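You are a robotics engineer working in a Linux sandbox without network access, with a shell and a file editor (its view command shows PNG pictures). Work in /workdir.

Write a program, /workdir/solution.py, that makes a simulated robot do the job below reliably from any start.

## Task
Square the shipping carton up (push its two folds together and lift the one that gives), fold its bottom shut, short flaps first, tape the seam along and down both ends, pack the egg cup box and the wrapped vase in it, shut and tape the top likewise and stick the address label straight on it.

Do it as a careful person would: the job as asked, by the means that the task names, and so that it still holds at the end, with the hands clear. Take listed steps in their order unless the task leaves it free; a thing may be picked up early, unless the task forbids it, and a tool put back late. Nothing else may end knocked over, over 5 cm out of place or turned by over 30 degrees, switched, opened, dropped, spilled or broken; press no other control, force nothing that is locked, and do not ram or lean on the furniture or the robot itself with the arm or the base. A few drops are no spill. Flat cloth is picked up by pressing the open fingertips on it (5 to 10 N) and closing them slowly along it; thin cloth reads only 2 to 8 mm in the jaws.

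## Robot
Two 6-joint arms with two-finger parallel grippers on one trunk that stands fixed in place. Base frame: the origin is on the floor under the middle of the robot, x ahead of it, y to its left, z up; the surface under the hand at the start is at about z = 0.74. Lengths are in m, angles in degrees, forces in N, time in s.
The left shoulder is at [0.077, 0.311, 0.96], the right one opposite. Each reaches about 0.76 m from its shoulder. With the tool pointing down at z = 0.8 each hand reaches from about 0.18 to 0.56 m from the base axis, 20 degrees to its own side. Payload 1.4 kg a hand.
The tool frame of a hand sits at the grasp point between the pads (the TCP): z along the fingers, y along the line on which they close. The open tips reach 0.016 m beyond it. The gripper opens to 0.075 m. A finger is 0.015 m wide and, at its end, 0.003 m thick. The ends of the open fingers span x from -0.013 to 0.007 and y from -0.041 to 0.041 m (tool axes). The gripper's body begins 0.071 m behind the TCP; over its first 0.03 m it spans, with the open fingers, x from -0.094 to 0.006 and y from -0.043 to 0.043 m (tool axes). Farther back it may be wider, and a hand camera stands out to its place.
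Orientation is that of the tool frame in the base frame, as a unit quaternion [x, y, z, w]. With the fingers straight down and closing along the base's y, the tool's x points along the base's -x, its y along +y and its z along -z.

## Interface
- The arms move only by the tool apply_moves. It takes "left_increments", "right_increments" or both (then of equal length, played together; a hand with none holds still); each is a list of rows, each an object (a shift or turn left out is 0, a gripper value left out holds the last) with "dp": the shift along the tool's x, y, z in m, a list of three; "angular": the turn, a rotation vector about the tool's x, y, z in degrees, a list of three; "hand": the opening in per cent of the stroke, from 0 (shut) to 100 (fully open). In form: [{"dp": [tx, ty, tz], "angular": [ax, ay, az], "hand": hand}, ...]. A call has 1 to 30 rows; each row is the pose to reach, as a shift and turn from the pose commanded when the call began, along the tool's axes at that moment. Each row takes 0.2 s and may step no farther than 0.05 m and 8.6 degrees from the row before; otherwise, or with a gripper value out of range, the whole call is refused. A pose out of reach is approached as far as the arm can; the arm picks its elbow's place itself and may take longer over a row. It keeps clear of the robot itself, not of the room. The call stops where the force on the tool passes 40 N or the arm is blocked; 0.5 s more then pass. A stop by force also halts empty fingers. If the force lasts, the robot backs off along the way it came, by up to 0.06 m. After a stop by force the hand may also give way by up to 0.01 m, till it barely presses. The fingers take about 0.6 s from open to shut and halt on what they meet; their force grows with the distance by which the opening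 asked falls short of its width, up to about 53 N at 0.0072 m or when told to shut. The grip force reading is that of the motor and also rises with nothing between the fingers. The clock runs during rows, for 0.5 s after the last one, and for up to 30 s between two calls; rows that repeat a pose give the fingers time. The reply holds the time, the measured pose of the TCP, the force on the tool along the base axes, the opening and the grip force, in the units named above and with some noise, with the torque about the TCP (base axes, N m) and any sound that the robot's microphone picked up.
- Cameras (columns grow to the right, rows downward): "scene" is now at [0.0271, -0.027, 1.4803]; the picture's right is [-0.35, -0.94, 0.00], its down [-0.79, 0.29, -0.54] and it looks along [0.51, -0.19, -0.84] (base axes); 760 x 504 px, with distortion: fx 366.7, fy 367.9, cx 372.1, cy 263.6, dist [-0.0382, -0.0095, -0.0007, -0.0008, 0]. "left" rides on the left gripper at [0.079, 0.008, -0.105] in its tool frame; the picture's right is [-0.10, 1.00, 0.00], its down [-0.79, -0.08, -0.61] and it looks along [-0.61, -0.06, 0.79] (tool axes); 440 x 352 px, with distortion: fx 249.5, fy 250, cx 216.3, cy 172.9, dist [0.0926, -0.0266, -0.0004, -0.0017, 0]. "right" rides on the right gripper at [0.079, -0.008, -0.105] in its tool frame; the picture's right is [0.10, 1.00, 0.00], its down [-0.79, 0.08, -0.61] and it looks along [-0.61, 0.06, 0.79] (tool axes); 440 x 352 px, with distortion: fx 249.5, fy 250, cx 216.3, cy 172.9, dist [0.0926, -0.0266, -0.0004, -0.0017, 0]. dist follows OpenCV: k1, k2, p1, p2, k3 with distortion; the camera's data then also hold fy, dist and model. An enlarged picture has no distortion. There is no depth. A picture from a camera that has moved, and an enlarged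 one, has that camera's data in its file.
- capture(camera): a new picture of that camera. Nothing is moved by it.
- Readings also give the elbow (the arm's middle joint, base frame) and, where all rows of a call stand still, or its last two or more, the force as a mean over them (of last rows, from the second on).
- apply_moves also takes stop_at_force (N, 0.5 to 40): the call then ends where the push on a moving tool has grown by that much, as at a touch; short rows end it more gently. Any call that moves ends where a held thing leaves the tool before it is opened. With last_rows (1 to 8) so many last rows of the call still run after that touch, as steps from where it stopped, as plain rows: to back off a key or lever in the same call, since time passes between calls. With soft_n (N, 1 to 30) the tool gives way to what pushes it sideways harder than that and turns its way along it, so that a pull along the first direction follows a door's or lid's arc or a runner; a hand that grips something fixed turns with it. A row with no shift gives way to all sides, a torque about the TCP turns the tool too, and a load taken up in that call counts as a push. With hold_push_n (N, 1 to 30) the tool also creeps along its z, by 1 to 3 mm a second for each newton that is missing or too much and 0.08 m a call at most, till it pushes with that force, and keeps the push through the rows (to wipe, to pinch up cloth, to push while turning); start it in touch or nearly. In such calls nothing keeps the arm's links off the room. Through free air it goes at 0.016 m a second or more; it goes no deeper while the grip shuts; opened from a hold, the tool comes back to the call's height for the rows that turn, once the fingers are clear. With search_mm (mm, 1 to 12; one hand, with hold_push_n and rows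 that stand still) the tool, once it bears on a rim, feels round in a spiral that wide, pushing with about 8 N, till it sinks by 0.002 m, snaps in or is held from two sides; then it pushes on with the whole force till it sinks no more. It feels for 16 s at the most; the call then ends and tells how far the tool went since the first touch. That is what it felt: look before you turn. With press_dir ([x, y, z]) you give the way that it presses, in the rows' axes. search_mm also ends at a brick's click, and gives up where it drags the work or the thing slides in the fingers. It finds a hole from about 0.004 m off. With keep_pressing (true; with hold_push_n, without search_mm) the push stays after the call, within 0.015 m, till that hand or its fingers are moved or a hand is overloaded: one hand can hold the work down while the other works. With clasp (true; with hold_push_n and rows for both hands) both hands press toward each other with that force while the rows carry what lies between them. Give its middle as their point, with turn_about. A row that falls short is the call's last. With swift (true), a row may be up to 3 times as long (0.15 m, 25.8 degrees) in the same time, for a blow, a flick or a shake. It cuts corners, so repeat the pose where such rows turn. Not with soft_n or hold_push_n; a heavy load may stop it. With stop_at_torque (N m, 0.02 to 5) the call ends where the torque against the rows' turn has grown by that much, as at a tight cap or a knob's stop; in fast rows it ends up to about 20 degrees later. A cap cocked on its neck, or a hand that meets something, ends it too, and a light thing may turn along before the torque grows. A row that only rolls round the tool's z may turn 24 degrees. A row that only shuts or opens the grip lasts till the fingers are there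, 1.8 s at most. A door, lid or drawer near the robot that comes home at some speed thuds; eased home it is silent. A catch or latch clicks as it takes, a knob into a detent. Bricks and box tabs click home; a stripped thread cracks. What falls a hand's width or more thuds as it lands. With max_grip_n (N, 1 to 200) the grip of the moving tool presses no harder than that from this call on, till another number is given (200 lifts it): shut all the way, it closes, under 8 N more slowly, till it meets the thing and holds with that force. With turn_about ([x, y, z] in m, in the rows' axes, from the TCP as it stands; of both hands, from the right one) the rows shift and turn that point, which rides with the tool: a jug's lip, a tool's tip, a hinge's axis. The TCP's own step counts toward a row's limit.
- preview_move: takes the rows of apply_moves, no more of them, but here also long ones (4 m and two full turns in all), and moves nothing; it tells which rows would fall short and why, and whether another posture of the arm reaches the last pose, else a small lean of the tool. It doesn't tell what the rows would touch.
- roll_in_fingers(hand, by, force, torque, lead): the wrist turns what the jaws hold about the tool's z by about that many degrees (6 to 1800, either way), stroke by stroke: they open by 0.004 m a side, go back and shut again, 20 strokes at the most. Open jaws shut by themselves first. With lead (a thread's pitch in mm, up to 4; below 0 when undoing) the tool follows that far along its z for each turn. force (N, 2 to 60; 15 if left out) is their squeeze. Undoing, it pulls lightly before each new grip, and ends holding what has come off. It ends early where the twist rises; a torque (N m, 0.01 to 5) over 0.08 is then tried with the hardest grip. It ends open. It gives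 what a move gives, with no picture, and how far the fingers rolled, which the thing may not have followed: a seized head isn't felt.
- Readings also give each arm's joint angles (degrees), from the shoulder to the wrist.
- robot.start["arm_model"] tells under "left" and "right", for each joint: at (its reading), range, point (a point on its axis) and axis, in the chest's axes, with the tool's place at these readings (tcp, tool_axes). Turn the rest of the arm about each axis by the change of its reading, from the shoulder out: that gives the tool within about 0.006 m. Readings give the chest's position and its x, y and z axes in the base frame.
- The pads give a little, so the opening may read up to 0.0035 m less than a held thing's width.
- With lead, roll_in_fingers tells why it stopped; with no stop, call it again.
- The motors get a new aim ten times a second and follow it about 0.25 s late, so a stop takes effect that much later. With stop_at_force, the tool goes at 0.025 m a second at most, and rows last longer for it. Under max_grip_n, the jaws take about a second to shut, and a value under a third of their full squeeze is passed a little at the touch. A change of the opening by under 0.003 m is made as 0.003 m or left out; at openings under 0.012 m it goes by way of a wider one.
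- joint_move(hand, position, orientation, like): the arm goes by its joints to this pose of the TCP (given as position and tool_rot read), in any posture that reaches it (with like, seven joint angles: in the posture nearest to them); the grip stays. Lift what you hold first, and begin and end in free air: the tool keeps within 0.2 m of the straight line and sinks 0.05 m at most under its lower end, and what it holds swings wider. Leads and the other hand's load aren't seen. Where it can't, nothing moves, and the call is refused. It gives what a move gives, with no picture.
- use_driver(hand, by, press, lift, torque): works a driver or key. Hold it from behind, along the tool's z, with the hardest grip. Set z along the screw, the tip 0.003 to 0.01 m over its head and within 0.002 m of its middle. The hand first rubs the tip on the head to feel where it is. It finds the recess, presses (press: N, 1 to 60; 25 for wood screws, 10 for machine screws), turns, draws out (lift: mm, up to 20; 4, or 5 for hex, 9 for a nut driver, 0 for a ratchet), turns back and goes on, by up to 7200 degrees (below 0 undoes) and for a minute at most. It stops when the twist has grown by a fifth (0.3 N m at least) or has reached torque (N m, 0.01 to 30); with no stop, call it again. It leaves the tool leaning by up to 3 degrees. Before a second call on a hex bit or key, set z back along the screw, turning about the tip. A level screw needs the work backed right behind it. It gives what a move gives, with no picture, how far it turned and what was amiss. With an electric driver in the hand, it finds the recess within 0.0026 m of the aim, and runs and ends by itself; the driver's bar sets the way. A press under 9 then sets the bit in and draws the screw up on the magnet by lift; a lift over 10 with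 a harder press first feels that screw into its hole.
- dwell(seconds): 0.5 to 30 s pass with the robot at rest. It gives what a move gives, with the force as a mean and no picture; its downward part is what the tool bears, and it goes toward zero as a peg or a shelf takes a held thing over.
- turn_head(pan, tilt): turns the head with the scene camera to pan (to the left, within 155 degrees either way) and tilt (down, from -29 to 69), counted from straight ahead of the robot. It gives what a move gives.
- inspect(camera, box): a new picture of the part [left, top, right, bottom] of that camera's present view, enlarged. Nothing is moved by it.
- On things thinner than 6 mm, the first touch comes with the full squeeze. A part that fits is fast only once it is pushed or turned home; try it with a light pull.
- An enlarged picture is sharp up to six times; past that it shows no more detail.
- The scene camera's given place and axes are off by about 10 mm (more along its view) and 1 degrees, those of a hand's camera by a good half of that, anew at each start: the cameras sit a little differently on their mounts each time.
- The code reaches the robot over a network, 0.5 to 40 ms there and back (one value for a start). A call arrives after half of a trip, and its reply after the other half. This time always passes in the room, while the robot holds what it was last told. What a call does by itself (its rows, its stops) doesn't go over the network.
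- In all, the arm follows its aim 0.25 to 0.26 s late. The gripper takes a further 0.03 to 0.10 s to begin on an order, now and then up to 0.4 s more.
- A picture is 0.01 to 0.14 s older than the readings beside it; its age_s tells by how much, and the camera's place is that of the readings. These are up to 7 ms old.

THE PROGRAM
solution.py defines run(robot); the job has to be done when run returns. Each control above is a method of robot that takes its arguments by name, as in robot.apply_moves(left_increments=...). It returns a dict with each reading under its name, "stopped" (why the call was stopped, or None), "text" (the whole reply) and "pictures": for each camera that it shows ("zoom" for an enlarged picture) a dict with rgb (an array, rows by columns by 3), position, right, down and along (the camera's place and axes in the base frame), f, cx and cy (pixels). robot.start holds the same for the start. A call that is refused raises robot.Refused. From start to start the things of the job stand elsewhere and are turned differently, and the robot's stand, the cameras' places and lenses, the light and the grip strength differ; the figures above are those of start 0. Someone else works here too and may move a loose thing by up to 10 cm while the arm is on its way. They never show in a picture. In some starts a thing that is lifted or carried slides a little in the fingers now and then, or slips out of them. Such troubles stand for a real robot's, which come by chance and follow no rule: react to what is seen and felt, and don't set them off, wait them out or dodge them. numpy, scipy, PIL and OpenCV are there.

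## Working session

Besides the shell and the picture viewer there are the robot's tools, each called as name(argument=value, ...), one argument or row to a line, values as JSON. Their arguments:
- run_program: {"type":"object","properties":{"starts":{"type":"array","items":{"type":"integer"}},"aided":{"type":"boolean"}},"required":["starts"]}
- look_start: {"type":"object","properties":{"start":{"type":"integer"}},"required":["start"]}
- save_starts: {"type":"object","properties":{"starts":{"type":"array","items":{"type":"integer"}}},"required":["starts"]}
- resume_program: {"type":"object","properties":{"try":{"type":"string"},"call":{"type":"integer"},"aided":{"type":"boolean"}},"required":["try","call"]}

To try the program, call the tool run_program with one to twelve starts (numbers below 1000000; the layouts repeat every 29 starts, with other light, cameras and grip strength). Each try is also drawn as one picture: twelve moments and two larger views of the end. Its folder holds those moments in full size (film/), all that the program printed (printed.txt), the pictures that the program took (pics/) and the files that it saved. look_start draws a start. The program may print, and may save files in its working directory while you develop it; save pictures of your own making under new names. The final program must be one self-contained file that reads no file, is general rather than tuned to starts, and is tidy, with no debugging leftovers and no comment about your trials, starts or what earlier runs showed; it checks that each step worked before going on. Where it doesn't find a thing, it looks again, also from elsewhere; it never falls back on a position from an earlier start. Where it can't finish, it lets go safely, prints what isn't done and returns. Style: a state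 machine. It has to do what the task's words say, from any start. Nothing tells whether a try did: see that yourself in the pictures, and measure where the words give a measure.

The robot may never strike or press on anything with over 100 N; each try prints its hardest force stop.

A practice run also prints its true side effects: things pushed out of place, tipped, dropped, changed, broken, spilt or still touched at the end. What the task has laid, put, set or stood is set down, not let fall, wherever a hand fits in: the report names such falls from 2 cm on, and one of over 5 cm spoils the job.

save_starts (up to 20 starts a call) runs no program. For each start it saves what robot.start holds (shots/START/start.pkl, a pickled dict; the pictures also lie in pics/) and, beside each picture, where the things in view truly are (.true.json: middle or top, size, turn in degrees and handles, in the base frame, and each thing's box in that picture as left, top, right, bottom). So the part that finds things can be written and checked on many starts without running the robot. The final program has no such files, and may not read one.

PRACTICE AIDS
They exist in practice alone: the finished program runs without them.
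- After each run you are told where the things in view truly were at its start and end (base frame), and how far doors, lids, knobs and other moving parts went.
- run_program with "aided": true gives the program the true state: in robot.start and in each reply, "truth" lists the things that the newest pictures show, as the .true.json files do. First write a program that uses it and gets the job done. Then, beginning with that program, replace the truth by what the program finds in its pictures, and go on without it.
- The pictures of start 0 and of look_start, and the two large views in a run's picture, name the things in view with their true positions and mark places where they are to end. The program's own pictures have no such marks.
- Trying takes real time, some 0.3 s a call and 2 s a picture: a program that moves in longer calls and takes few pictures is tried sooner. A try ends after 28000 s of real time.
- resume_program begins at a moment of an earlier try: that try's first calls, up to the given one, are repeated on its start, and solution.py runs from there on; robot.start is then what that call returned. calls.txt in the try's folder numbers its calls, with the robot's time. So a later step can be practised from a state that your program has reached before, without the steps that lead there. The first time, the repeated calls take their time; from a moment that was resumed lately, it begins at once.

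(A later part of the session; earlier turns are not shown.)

```bash
cd /workdir; cat dev/src/90_job.py
```

```text
# ----------------------------------------------------------------------------- the state machine

class State(enum.Enum):
    SURVEY = "find the things"
    CLEAR = "move the wares out of the way"
    DRAW_IN = "draw the flat carton into place"
    OPEN_UP = "push the carton open"
    SQUARE = "square the carton"
    STAND_UP = "stand the carton up"
    FOLD_SHORT = "fold the short flaps"
    FOLD_LONG = "fold the long flaps"
    TAKE_GUN = "take the tape gun"
    SET_GUN = "set the tape gun on the carton"
    TAPE_UP = "tape up the far end"
    TAPE_ALONG = "tape along the seam"
    TAPE_OVER = "tape over the near edge"
    TAPE_DOWN = "tape down the near end"
    CHECK_TAPE = "check the taped seam"
    LAY_GUN = "lay the tape gun down"
    TURN_OVER = "turn the carton over"
    PACK = "pack the wares"
    TAKE_LABEL = "take the label"
    STICK_LABEL = "stick the label on"
    TIDY = "put the tape gun back"
    DONE = "finish"


class Job:
    """One method for each state: it looks, acts, checks the outcome and names the next state.

    The states from FOLD_SHORT to LAY_GUN are run twice, for the bottom and for the top.
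    """

    VISITS = 7
    TIED_BY_TAPE = (State.TAPE_UP, State.TAPE_ALONG, State.TAPE_OVER, State.TAPE_DOWN)
    PARKING = ((0.31, 0.58, 40), (0.42, 0.49, 40))

    def __init__(self, robot):
        self.rig = Rig(robot)
        self.eyes = Eyes(self.rig)
        self.state, self.visits, self.bottom_up = State.SURVEY, collections.Counter(), True
        self.to_do = ["squaring the carton up", "shutting and taping its bottom", "packing the wares",
                      "shutting and taping its top", "sticking the label on", "putting the tape gun back"]
        self.parked = {}
        self.tube = self.box = self.grasp = self.taping = self.label = self.label_roll = None
        self.gun = self.gun_home = self.held = self.feeder_edge = None

    def tries(self):
        return self.visits[self.state, self.bottom_up]

    def step(self):
        self.visits[self.state, self.bottom_up] += 1
        try:
            self.state = getattr(self, self.state.name.lower())()
        except Trouble as trouble:
            print(f"Trouble while trying to {self.state.value}: {trouble}.")
            for _ in range(3):
                with contextlib.suppress(Trouble):
                    self.recover()
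                    break

    def recover(self):
        """Get ready to try the state again; while tape ties the gun to the carton, stay on it."""
        self.rig.ease()
        if self.state in self.TIED_BY_TAPE:
            if self.rig.right.weight:
                self.taping.hold_again()
                return
            self.state = State.TAKE_GUN
        self.rig.withdraw()

    def give_up(self):
        """Lay down what the hands carry, bring them clear and tell what is left."""
        rig, failed = self.rig, self.state
        with contextlib.suppress(Trouble):
            if self.state in self.TIED_BY_TAPE:
                self.taping.lift_off()
            if rig.right.weight:
                self.lay_gun()
        with contextlib.suppress(Trouble):
            if rig.left.weight:
                set_down(rig, self.grasp, self.parking_for(self.grasp.ware))
        with contextlib.suppress(Trouble):
            rig.ease()
            rig.withdraw()
        print(f"Could not {failed.value}. Not done: {', '.join(self.to_do)}.")

    # Making room and squaring up

    def survey(self):
        rig, eyes = self.rig, self.eyes
        rig.aside()
        if not calibrate(rig, eyes, eyes.find_flat()) and self.tries() < 2:
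            return State.SURVEY
        rig.aside()
        self.tube = eyes.find_flat()
        eyes.note_backdrop(self.tube)
        self.gun_home = eyes.find_gun()
        self.label = eyes.find_label()
        self.feeder_edge = self.label.feeder_corners()[:, 1].max()
        return State.CLEAR

    def parking_for(self, ware):
        return Item(ware, *self.PARKING[[*self.parked, ware].index(ware)])

    def clear(self):
        rig, eyes = self.rig, self.eyes
        if not rig.left.weight:
            items = [seek(rig, eyes, ware) for ware in (EGG_BOX, VASE) if ware not in self.parked]
            self.grasp = take_hold(rig, eyes, min(items, key=lambda item: norm(item.point - rig.left.base)),
                                   plan_grasp)
            if not self.grasp.firm:
                draw_nearer(rig)
                return State.CLEAR
            lift(rig, self.grasp)
        place = self.parking_for(self.grasp.ware)
        set_down(rig, self.grasp, place)
        seen = eyes.item_under(rig.left, place)
        if not seen or norm(seen.point - place.point) > 0.03:
            raise Trouble(f"the {place.ware.name} is not where it was laid")
        self.parked[place.ware] = seen
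        if len(self.parked) < 2:
            return State.CLEAR
        rig.rest()
        return State.DRAW_IN

    def draw_in(self):
        to = np.array([0.42, max(0.08, self.feeder_edge + 0.26), TABLE])
        for _ in range(8):
            self.tube = flat = self.eyes.find_flat()
            turn, far = wrap(-90 - flat.yaw), norm(to - flat.centre)
            if abs(turn) < 4 and far < 0.015:
                return State.OPEN_UP
            drag_flat(self.rig, flat, to, 0 if far > 0.04 and abs(turn) > 25 else np.clip(turn, -45, 45))
        return State.DRAW_IN

    def open_up(self):
        flat = self.tube
        self.tube = Tube(*flat.at(-0.014)[:2], flat.yaw, 55)
        self.state = State.SQUARE
        pop_open(self.rig, flat, (0.0095, 0.008, 0.011)[(self.visits[State.OPEN_UP, True] - 1) % 3])
        return State.SQUARE

    def square(self):
        rig, eyes = self.rig, self.eyes
        self.tube = eyes.find_tube(self.tube)
        if self.tube.angle > 80:
            return State.STAND_UP
        if self.tube.angle < 25:
            return State.DRAW_IN
        to = Tube(self.tube.point[0], max(0.125, self.feeder_edge + 0.29), -90, self.tube.angle)
        if self.tube.point[1] > to.point[1] + 0.03:
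            shove(rig, self.tube, to)
            self.tube = eyes.find_tube(to)
        set_square(rig, self.tube, 25)
        self.tube = Tube(*self.tube.at(-0.012)[:2], self.tube.yaw, 88)
        return State.SQUARE

    def stand_up(self):
        rig, eyes = self.rig, self.eyes
        self.box = Box(0.4, 0, -90, Box.ON_FLAPS, self.tube.angle - 90)
        if self.tries() == 1 or not eyes.measure_box(self.box):
            self.tube = eyes.find_tube(self.tube)
            stand_up(rig, self.tube, self.box)
        self.box = eyes.find_box(self.box)
        self.to_do.pop(0)
        return State.FOLD_SHORT

    # Shutting and taping

    def bring(self, place, slide, *more):
        """Slide the standing carton to this place, unless it is there."""
        for _ in range(3):
            self.box = self.eyes.find_box(self.box)
            if self.box.near(place, 0.018, 5):
                return
            before, self.box = self.box, self.box.changed(place)
            slide(self.rig, before, place, *more)
        self.box = self.eyes.find_box(self.box)

    def fold_short(self):
        self.bring(Placed(0.412, 0.005, -90), swivel)
        reached = fold_short_flaps(self.rig, self.box, 15)
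        self.box = self.box.changed(flaps=(90, 90, 0, 0))
        return State.FOLD_LONG if reached > 125 else State.FOLD_SHORT

    def fold_long(self):
        place = Placed(0.445, -0.005, -24)
        if self.box.flaps[3] < 25:
            self.bring(place, swivel)
        else:
            self.bring(place, swing, 3)
        self.box = self.box.changed(flaps=(90, 90, 30, 30))
        short = fold_long_flaps(self.rig, self.box, 10)
        self.box = self.eyes.find_box(self.box.changed(flaps=(90, 90, 53, 53)))
        return State.TAKE_GUN if short < 0.02 and min(self.box.flaps[2:]) > 35 else State.FOLD_LONG

    def look_at_gun(self):
        self.rig.aside(self.rig.right)
        gun = self.eyes.find_gun()
        self.rig.rest(self.rig.right)
        return gun

    def take_gun(self):
        rig = self.rig
        if not rig.right.weight:
            self.gun = self.look_at_gun()
            tilt = handle_tilt(rig.right, self.gun)
            if not tilt:
                drag_gun(rig, self.gun, *pull_within_reach(rig.right, self.gun))
                return State.TAKE_GUN
            self.held = HeldGun()
            lift_gun(rig, self.eyes, self.gun, tilt)
        return State.SET_GUN

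    def set_gun(self):
        rig, eyes = self.rig, self.eyes
        if not rig.right.weight:
            return State.TAKE_GUN
        self.box = eyes.find_box(self.box)
        self.taping = Taping(rig, self.box, self.held)
        self.taping.approach()
        self.held = self.taping.held = eyes.gun_in_hand(rig.right, self.held) or self.held
        self.taping.find_the_end()
        return State.TAPE_UP

    def tape_up(self):
        self.taping.up_the_end()
        return State.TAPE_ALONG

    def tape_along(self):
        self.taping.along_the_seam()
        return State.TAPE_OVER

    def tape_over(self):
        self.taping.over_the_edge()
        return State.TAPE_DOWN

    def tape_down(self):
        self.taping.down_the_end()
        return State.CHECK_TAPE

    def check_tape(self):
        if self.taping.holding:
            self.taping.lift_off()
        self.box = self.eyes.find_box(self.box.changed(flaps=(90, 90, 75, 75)))
        if min(self.box.flaps[2:]) < 72 or not self.taping.whole:
            return State.SET_GUN
        self.box = self.box.changed(flaps=(90, 90, 90, 90))
        self.to_do.pop(0)
        return State.LAY_GUN

    def lay_gun(self):
        arm = self.rig.right
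        if arm.weight:
            self.held = self.eyes.gun_in_hand(arm, self.held) or self.held
            way = unit((arm.base - self.gun.point) * (1, 1, 0))
            places = [] if self.bottom_up else [self.gun.toward(self.gun_home, part / 5) for part in range(5, 0, -1)]
            places += [Gun(*(self.gun.point + far * way)[:2], self.gun.yaw) for far in np.arange(0, 0.1, 0.01)]
            place = next((place for place in places if laying_tilt(arm, self.held, place)), places[-1])
            lay_gun(self.rig, self.held, place, laying_tilt(arm, self.held, place) or 46)
        return State.TURN_OVER if self.bottom_up else State.TAKE_LABEL

    # Packing and finishing

    def turn_over(self):
        self.bring(Placed(0.43, 0.14, 20), swing, 3)
        turn_over(self.rig, self.box)
        self.box = Box(*self.box.point[:2], self.box.yaw, Box.ON_BOTTOM)
        self.bottom_up = False
        return State.PACK

    def pack(self):
        rig, eyes = self.rig, self.eyes
        ware = list(self.parked)[-1]
        self.box = eyes.find_box(self.box)
        if not rig.left.weight:
            item, self.parked[ware] = self.parked[ware] or seek(rig, eyes, ware), None
            self.grasp = take_hold(rig, eyes, item, packing_grasp)
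            lift(rig, self.grasp)
        lay_in(rig, self.grasp, self.box, -1 if len(self.parked) > 1 else 1)
        if not eyes.shows_inside(rig.left, ware, self.box):
            raise Trouble(f"the {ware.name} is not in the carton")
        rig.rest(rig.left)
        del self.parked[ware]
        if self.parked:
            return State.PACK
        self.to_do.pop(0)
        return State.FOLD_SHORT

    def take_label(self):
        rig, eyes = self.rig, self.eyes
        self.bring(Placed(0.45, 0.02, 22), swing, 4.5)
        rig.aside(rig.right)
        self.label = eyes.find_label()
        rig.rest(rig.right)
        self.label_roll = peel_label(rig, self.label)
        return State.STICK_LABEL

    def stick_label(self):
        place = Label(*self.box.at(0, -0.02)[:2], self.box.yaw, self.box.high + 0.001)
        lay_label(self.rig, place, self.label_roll)
        print(vars(self.eyes.measure_label(place)))
        self.to_do.pop(0)
        return State.TIDY

    def tidy(self):
        gun, home = self.look_at_gun(), self.gun_home
        if norm(gun.centre - home.centre) < 0.03 and abs(wrap(gun.yaw - home.yaw)) < 20:
            self.to_do.pop(0)
            return State.DONE
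        drag_gun(self.rig, gun, home.point - gun.point, wrap(home.yaw - gun.yaw))
        return State.TIDY


def run(robot):
    job = Job(robot)
    while job.state is not State.DONE:
        if job.tries() >= Job.VISITS:
            job.give_up()
            return
        job.step()
```

```bash
cd /workdir; cat dev/src/10_geometry.py dev/src/20_arm.py dev/src/30_rig.py
```

```text
"""Square up, tape, pack and label a shipping carton with two arms.

The file holds, in this order: geometry, a model of the soft arms, the layer that moves them,
vision (shapes fitted to colour outlines), the handling skills and the state machine of the job.
Lengths are in metres, angles in degrees, forces in newtons, all in the robot's base frame.
"""
import collections
import contextlib
import enum
import itertools
import re

import cv2
import numpy as np
from scipy.optimize import least_squares, minimize
from scipy.spatial.transform import Rotation

X, Y, Z = np.eye(3)
TABLE = 0.74


class Trouble(Exception):
    """A step did not go as planned."""


# ------------------------------------------------------------------------------------ geometry

def sin(angle):
    return np.sin(np.radians(angle))


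def cos(angle):
    return np.cos(np.radians(angle))


def atan2(y, x):
    return np.degrees(np.arctan2(y, x))


def wrap(angle, period=360):
    return (angle + period / 2) % period - period / 2


def norm(vector):
    return float(np.linalg.norm(vector))


def unit(vector):
    return np.asarray(vector, float) / norm(vector)


def heading(yaw):
    """The level unit vector at this yaw."""
    return np.array([cos(yaw), sin(yaw), 0.0])


def yaw_of(vector):
    return atan2(vector[1], vector[0])


def at_height(point, z):
    return np.array([point[0], point[1], z])


def rot(axis, angle):
    x, y, z = unit(axis)
    cross = np.array([[0, -z, y], [z, 0, -x], [-y, x, 0]])
    return np.eye(3) + sin(angle) * cross + (1 - cos(angle)) * cross @ cross


def rotvec(matrix):
    return Rotation.from_matrix(matrix).as_rotvec(degrees=True)


def turned(vector):
    return Rotation.from_rotvec(vector, degrees=True).as_matrix()


def angle_between(first, second):
    return norm(rotvec(first @ second.T))


def frame(z, x=None, y=None):
    """Axes with this z, and with x or y as near as can be to the one given."""
    z = unit(z)
    if x is None:
        x = np.cross(y, z)
    x = unit(x - z * (z @ x))
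    return np.column_stack([x, np.cross(z, x), z])


FORWARD = frame(X, x=-Z)


def aim(yaw, pitch, roll=0):
    """Tool axes pointing along yaw and down by pitch; without roll the jaws are level."""
    return rot(Z, yaw) @ rot(Y, pitch) @ rot(X, roll) @ FORWARD


# ---------------------------------------------------------------------------------------- arms

TCP = np.zeros(3)
TIP = np.array([0, 0, 0.016])
OPEN = 0.075


class Arm:
    """Kinematics and give of one arm, and what it was last told.

    Joints: base yaw, shoulder, elbow, wrist pitch, wrist yaw, roll.  They are springs with
    friction, so the pose sent leads the pose wanted by the deflection that the wanted push, the
    load and the friction need, plus a bias learnt from the readings.
    """

    UPPER, FORE, FORE_OFFSET, WRIST, TOOL, TOOL_OFFSET, SHOULDER = (
        0.264, 0.245, 0.06, 0.074, 0.1664, 0.044, 0.02)
    STIFFNESS = np.radians([80, 80, 80, 10, 10, 10.0])
    FRICTION = np.array([0.2, 1.0, 0.7, 0.8, 0.75, 0.75])

    def __init__(self, name):
        self.name = name
        self.side = 1 if name == "left" else -1
        self.base = self.read_base = np.array([0.06, 0.3 * self.side, 0.96])
        self.offsets = np.zeros(6)
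        inward, outward = 100, 140
        self.low = np.array([-(inward if self.side > 0 else outward), -88, 21, -88, -88, -118.0])
        self.high = np.array([outward if self.side > 0 else inward, 118, 175, 88, 88, 118.0])
        self.adrift = False
        self.carry()

    def carry(self, weight=0.0, at=TCP, rests=None):
        """Note the weight that the hand carries, and where it rests with it."""
        self.weight, self.weight_at = weight, at
        self.rests = rests or Goal([0.33, 0.36 * self.side, 1.0], aim(-10 * self.side, 55))

    def read(self, reply):
        self.posture = j = reply[f"{self.name}_joint angles"]
        side = self.side
        self.reading = (np.array(reply[f"{self.name}_position"]),
                        np.array([-side * j[0], j[1], j[3], j[4], side * (j[5] - 90), -side * j[6]]))
        self.joints = self.reading[1] + self.offsets
        self.position, self.axes = self.true_pose(self.reading)
        self.width = reply[f"{self.name}_width"]

    def read_pose(self, q):
        """The tool's pose as the robot reckons it from these joint readings."""
        position, axes = self.pose_at(q)
        return position - self.base + self.read_base, axes

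    def true_pose(self, reading):
        position, q = reading
        true_position, axes = self.pose_at(q + self.offsets)
        return position + true_position - self.read_pose(q)[0], axes

    def calibrate(self, offsets, error):
        """Set how far the joints are off their readings, and the TCP when it points down."""
        q = np.array([-8 * self.side, 30, 85, 65, 0, 0])
        self.offsets = offsets
        self.base = self.read_base + error + self.pose_at(q)[0] - self.pose_at(q + offsets)[0]

    def stay(self):
        """Want the pose that the tool has, and no push."""
        self.wanted = self.pose_at(self.joints)
        self.wrench, self.drag, self.bias = np.zeros((3, 6))
        self.joints_before, self.leaves_from, self.short_move = self.joints, None, False

    def increments(self, rows):
        """Rows of joint angles and openings in the form that the robot takes."""
        position, axes = self.read_pose(self.sent)
        steps = []
        for q, width in rows:
            pose = self.read_pose(q)
            steps.append({"dp": (axes.T @ (pose[0] - position)).tolist(),
                          "angular": rotvec(axes.T @ pose[1]).tolist()})
            if width is not None:
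                steps[-1]["hand"] = float(np.clip(100 * width / OPEN, 0, 100))
        return steps

    def relax(self):
        """Forget the bias that was learnt in touch with something."""
        self.bias = np.zeros(6)

    def at(self, point):
        """Where a point of the tool is."""
        return self.position + self.axes @ point

    def aimed(self, point=TCP):
        """Where a point of the tool is wanted."""
        return self.wanted[0] + self.wanted[1] @ point

    def lag(self, point=TCP):
        return self.aimed(point) - self.at(point)

    def chain(self, q):
        """The tool's pose, a point on each joint's axis, and these axes."""
        axes = rot(Z, q[0])
        across, shoulder = axes[:, 1], self.base + self.SHOULDER * axes[:, 0]
        axes = axes @ rot(Y, q[1])
        elbow = shoulder + self.UPPER * axes[:, 2]
        axes = axes @ rot(Y, q[2] - 90)
        wrist = elbow + axes @ [self.FORE, 0, self.FORE_OFFSET]
        axes = axes @ rot(Y, q[3])
        hand, up = wrist + self.WRIST * axes[:, 0], axes[:, 2]
        axes = axes @ rot(Z, q[4]) @ rot(X, q[5])
        pose = hand + axes @ [self.TOOL, 0, -self.TOOL_OFFSET], axes @ FORWARD
        return (pose, np.array([self.base, shoulder, elbow, wrist, hand, hand]),
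                np.array([Z, across, across, across, up, axes[:, 0]]))

    def pose_at(self, q):
        return self.chain(q)[0]

    def solve(self, position, axes):
        """The joint angles of a tool pose, or None beyond the arm's length."""
        hand = position - self.TOOL * axes[:, 2] - self.TOOL_OFFSET * axes[:, 0] - self.base
        base_yaw = yaw_of(hand)
        _, y, z = (rot(Z, -base_yaw) @ axes).T
        wrist_yaw = atan2(z[1], np.hypot(z[0], z[2]))
        pitch = wrap(atan2(-z[2], z[0]) - 60) + 60
        y = rot(Z, -wrist_yaw) @ rot(Y, -pitch) @ y
        out = norm(hand[:2]) - self.SHOULDER - self.WRIST * cos(pitch)
        up = hand[2] + self.WRIST * sin(pitch)
        fore = np.hypot(self.FORE, self.FORE_OFFSET)
        bend = (out ** 2 + up ** 2 - self.UPPER ** 2 - fore ** 2) / (2 * self.UPPER * fore)
        if abs(bend) > 1:
            return None
        bend = np.degrees(np.arccos(bend))
        shoulder = atan2(out, up) - atan2(fore * sin(bend), self.UPPER + fore * cos(bend))
        elbow = bend + atan2(self.FORE_OFFSET, self.FORE)
        return np.array([base_yaw, shoulder, elbow, pitch + 90 - shoulder - elbow, wrist_yaw,
                         atan2(y[2], y[1])])

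    def joints_for(self, position, axes):
        q = self.solve(position, axes)
        if q is None:
            raise Trouble(f"the {self.name} hand cannot reach {np.round(position, 2)}")
        return q

    def room(self, point, axes, at=TCP):
        """How far the joints are from their limits and the trunk with this tool point there."""
        q = self.solve(point - axes @ at, axes)
        if q is None:
            return -90
        q = q - self.offsets
        return min((q - self.low).min(), (self.high - q).min(), q[2] - 26,
                   max(69 + self.side * q[0], 35 - q[1]))

    def first_in_reach(self, goals, room=5):
        for goal in goals:
            if self.room(goal.point, goal.axes, goal.at) >= room:
                return goal
        raise Trouble(f"the {self.name} hand cannot reach {np.round(goal.point, 2)}")

    def torques(self, q, wrench):
        (position, _), points, axes = self.chain(q)
        return np.cross(axes, position - points) @ wrench[:3] + axes @ wrench[3:]

    def deflection(self, q, wrench):
        """How far the joints give under the load and under this push of the tool."""
        lift = self.weight * Z
        load = np.r_[lift, np.cross(self.pose_at(q)[1] @ self.weight_at, lift)]
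        return self.torques(q, wrench + load) / self.STIFFNESS

    def learn(self, bearing=False, gain=0.8):
        """Split what the joints trail into friction and bias.

        While the tool is bearing on something, nothing is learnt along its push.
        """
        q = self.joints
        lag = self.sent + self.offsets - q - self.deflection(q, self.wrench)
        step = q - self.joints_before
        if not self.short_move:
            step = np.where(np.abs(self.drag) > 0.99, self.drag, 0)
        moving = gain * (lag - self.FRICTION * np.sign(step) - self.bias)
        stuck = np.clip(self.bias, lag - self.FRICTION, lag + self.FRICTION) - self.bias
        change = np.where(np.abs(step) > 0.3, moving, stuck)
        if bearing and self.wrench.any():
            torques = self.torques(q, self.wrench)
            give = torques / self.STIFFNESS
            along = give * (torques @ change) / (torques @ give)
            change, lag = change - along, lag - along
        self.bias = self.bias + change
        self.drag = np.clip((lag - self.bias) / self.FRICTION, -1, 1)
        self.joints_before, self.leaves_from, self.short_move = q, q, True

    def links(self):
        """The light-coloured links as (end, end, radius)."""
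        _, (_, shoulder, elbow, wrist, hand, _), _ = self.chain(self.joints)
        return [(shoulder, elbow, 0.07), (elbow, wrist, 0.075), (wrist, hand, 0.05)]


class Goal:
    """Where a point of the tool goes, the tool's axes and opening there, and its push.

    Whatever is None stays as it is.
    """

    def __init__(self, point=None, axes=None, width=None, push=(0, 0, 0), at=TCP):
        self.point, self.axes, self.width, self.at = point, axes, width, np.asarray(at, float)
        self.push = None if push is None else np.asarray(push, float)


# -------------------------------------------------------------------------------------- motion

class Rig:
    """Moves both arms along legs; a leg is a dict that gives some arms a Goal each."""

    ROW_TIME, ROWS, ROW_SHIFT, ROW_TURN, ROW_FORCE = 0.2, 30, 0.046, 8, 4
    ASTRAY = 0.075

    def __init__(self, robot):
        self.robot = robot
        self.left, self.right = self.arms = Arm("left"), Arm("right")
        self.sounds = ""
        for arm in self.arms:
            arm.read(robot.start)
            arm.sent = arm.reading[1]
            arm.stay()

    def call(self, name, **arguments):
        try:
            reply = getattr(self.robot, name)(**arguments)
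        except self.robot.Refused as refusal:
            raise Trouble(f"{name} was refused: {refusal}") from refusal
        if "left_position" in reply:
            for arm in self.arms:
                arm.read(reply)
        self.sounds += "".join(line for line in reply.get("text", "").splitlines() if "heard" in line)
        return reply

    def heard(self, sound):
        """How often this sound came since the last time of asking."""
        sounds, self.sounds = self.sounds, ""
        return sounds.count(sound)

    def wait(self, seconds):
        self.call("dwell", seconds=seconds)

    def move(self, *legs, speed=0.15, turn=35, by_joints=False, **options):
        """Play the legs one after the other, in straight lines or by the joints."""
        arms = [arm for arm in self.arms if any(arm in leg for leg in legs)]
        rows = {arm: [] for arm in arms}
        plan = {arm: (arm.wanted, arm.wrench) for arm in arms}
        for leg in legs:
            paths = {arm: Path(arm, *plan[arm], leg.get(arm, Goal(push=None)), by_joints)
                     for arm in arms}
            count = max(path.rows_needed(speed, turn) for path in paths.values())
            for arm, path in paths.items():
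                rows[arm] += [path.row(i / count) for i in range(1, count + 1)]
                plan[arm] = path.end, path.wrenches[1]
        commands = {arm: self._lead(arm, rows[arm]) for arm in arms}
        for arm in arms:
            arm.wanted, arm.wrench = plan[arm]
        self._send(self._spread(commands), options)
        for arm in arms:
            if norm(arm.lag()) > self.ASTRAY:
                raise Trouble(f"the {arm.name} hand is held off its way")

    @staticmethod
    def _lead(arm, rows):
        """The joint angles to send so that the soft joints come to those wanted."""
        last = arm.joints_for(*arm.wanted) if arm.leaves_from is None else arm.leaves_from
        arm.leaves_from, commands = None, []
        for q, wrench, width in rows:
            arm.drag, last = np.clip(arm.drag + (q - last) / 0.4, -1, 1), q
            led = q + arm.deflection(q, wrench) + arm.FRICTION * arm.drag + arm.bias
            commands.append((np.clip(led - arm.offsets, arm.low + 1, arm.high - 1), width))
        return commands

    def _spread(self, commands):
        """The commands with more rows put in where a step is too long."""
        last = {arm: arm.sent for arm in commands}
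        spread = {arm: [] for arm in commands}
        for row in zip(*commands.values()):
            parts = 1
            for arm, (q, _) in zip(commands, row):
                start, end = arm.pose_at(last[arm]), arm.pose_at(q)
                parts = max(parts, int(np.ceil(max(norm(end[0] - start[0]) / self.ROW_SHIFT,
                                                   angle_between(start[1], end[1]) / self.ROW_TURN))))
            for arm, (q, width) in zip(commands, row):
                spread[arm] += [(part, width) for part in np.linspace(last[arm], q, parts + 1)[1:]]
                last[arm] = q
        return spread

    def _send(self, commands, options):
        """Send the commands, so many rows a call.

        Empty fingers that were astride something also count as having lost it; they go on.
        """
        while any(commands.values()):
            increments = {f"{arm.name}_increments": arm.increments(rows[:self.ROWS])
                          for arm, rows in commands.items()}
            for arm, rows in commands.items():
                arm.joints_before, arm.short_move = arm.joints, len(rows) <= 6
                arm.sent = rows[:self.ROWS][-1][0]
            reply = self.call("apply_moves", **increments, **options)
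            stopped = reply["stopped"]
            if not stopped:
                for arm, rows in commands.items():
                    self._check_reached(arm, len(rows[:self.ROWS]), reply["text"])
                commands = {arm: rows[self.ROWS:] for arm, rows in commands.items()}
                continue
            for arm in self.arms:
                arm.sent, arm.adrift = arm.reading[1], True
            lost = re.search(r"row (\d+).*held thing left", stopped)
            if not lost or any(arm.weight for arm in commands):
                for arm in self.arms:
                    arm.stay()
                raise Trouble(f"the move was stopped: {stopped}")
            commands = self._spread({arm: rows[int(lost[1]) - 1:] for arm, rows in commands.items()})

    def _check_reached(self, arm, last_row, text):
        short = re.search(rf"{arm.name} hand out of reach[^:]*:([^(]*)", text)
        if short and str(last_row) in re.findall(r"\d+", short[1]):
            arm.sent, arm.adrift = arm.reading[1], True
            self.anchor(arm)
            raise Trouble(f"the {arm.name} arm is in the robot's own way")

    def go(self, arm, *goal, speed=0.15, turn=35, **more):
        """Move one arm in a straight line."""
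        self.move({arm: Goal(*goal, **more)}, speed=speed, turn=turn)

    def fly(self, *legs):
        """Move briskly through free air, by the joints."""
        self.move(*legs, speed=0.22, turn=40, by_joints=True)

    def jaws(self, arm, width, force=200):
        self.move({arm: Goal(width=width, push=None)}, max_grip_n=force)

    def settle(self, *arms, within=0.003):
        """Take up what the arms are still off their goals."""
        for _ in range(3):
            off = [arm for arm in arms
                   if norm(arm.lag()) > within or angle_between(arm.wanted[1], arm.axes) > 1.5]
            if not off:
                return
            for arm in off:
                arm.learn()
            self.move({arm: Goal(push=None) for arm in off})

    def track(self, *legs, tries=1, within=0.005, bearing=False, **pace):
        """Play the legs one call each, learning from each call what the joints trail."""
        for leg in legs:
            for _ in range(tries):
                for arm in leg:
                    arm.learn(bearing)
                self.move(leg, **pace)
                if all(norm(arm.lag(goal.at)) < within for arm, goal in leg.items()):
                    break

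    def relax(self):
        for arm in self.arms:
            arm.relax()

    def rest(self, *arms):
        """Bring these hands (or both) up beside the work."""
        self.relax()
        self.fly({arm: arm.rests for arm in arms or self.arms})
        for arm in arms or self.arms:
            self.anchor(arm)

    def anchor(self, arm):
        """After a stop, what the arm was last told is known only roughly: tell it anew."""
        if arm.adrift:
            position, axes = arm.read_pose(arm.sent)
            position = position + arm.reading[0] - arm.read_pose(arm.reading[1])[0]
            self.call("joint_move", hand=arm.name, position=position.tolist(), like=list(arm.posture),
                      orientation=Rotation.from_matrix(axes).as_quat().tolist())
            arm.adrift = False

    def aside(self, *arms):
        """Swing these hands (or both) out of the head's view."""
        self.fly({arm: Goal([0.21, 0.56 * arm.side, 1.0], aim(60 * arm.side, 55))
                  for arm in arms or self.arms})

    def ease(self):
        """Stop pushing where the hands are, and note what is no longer between the fingers."""
        for arm in self.arms:
            arm.stay()
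            if arm.width < 0.012:
                arm.carry()
        self.move({arm: Goal() for arm in self.arms})

    def withdraw(self):
        """Let go of what is not being carried, back the hands off and rest them."""
        for arm in self.arms:
            if not arm.weight and arm.width > 0.0008:
                self.jaws(arm, min(arm.width + 0.015, OPEN))
        for back, up in ((0.02, 0.02), (0.02, 0.07), (0.01, 0.08)):
            for arm in self.arms:
                point = arm.aimed() - back * (not arm.weight) * arm.wanted[1][:, 2] + up * Z
                if point[2] < 1.1 and arm.room(point, arm.wanted[1]) > 0:
                    self.go(arm, point, speed=0.08)
        self.rest()


class Path:
    """One arm's part of a leg."""

    def __init__(self, arm, start, wrench, goal, by_joints):
        self.arm, self.start, self.goal, self.by_joints = arm, start, goal, by_joints
        axes = start[1] if goal.axes is None else goal.axes
        begin = start[0] + start[1] @ goal.at
        self.points = begin, begin if goal.point is None else np.asarray(goal.point, float)
        self.end = self.points[1] - axes @ goal.at, axes
        self.joints = arm.joints_for(*start), arm.joints_for(*self.end)
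        self.turn = rotvec(axes @ start[1].T)
        self.wrenches = wrench, (wrench if goal.push is None
                                 else np.r_[goal.push, np.cross(axes @ goal.at, goal.push)])

    def rows_needed(self, speed, turn):
        shift = max(norm(self.end[0] - self.start[0]), norm(self.points[1] - self.points[0]))
        angle = max(norm(self.turn), self.by_joints * np.abs(self.joints[1] - self.joints[0]).max())
        force = np.abs(self.wrenches[1] - self.wrenches[0])[:3].max()
        rows = max(shift / speed / Rig.ROW_TIME, angle / turn / Rig.ROW_TIME, force / Rig.ROW_FORCE)
        return max(1, int(np.ceil(rows - 1e-6)))

    def row(self, part):
        """Joint angles, wrench and opening this far along."""
        def between(ends):
            return ends[0] + (ends[1] - ends[0]) * part

        if self.by_joints:
            q = between(self.joints)
        else:
            axes = turned(self.turn * part) @ self.start[1]
            q = self.arm.joints_for(between(self.points) - axes @ self.goal.at, axes)
        return q, between(self.wrenches), self.goal.width
```

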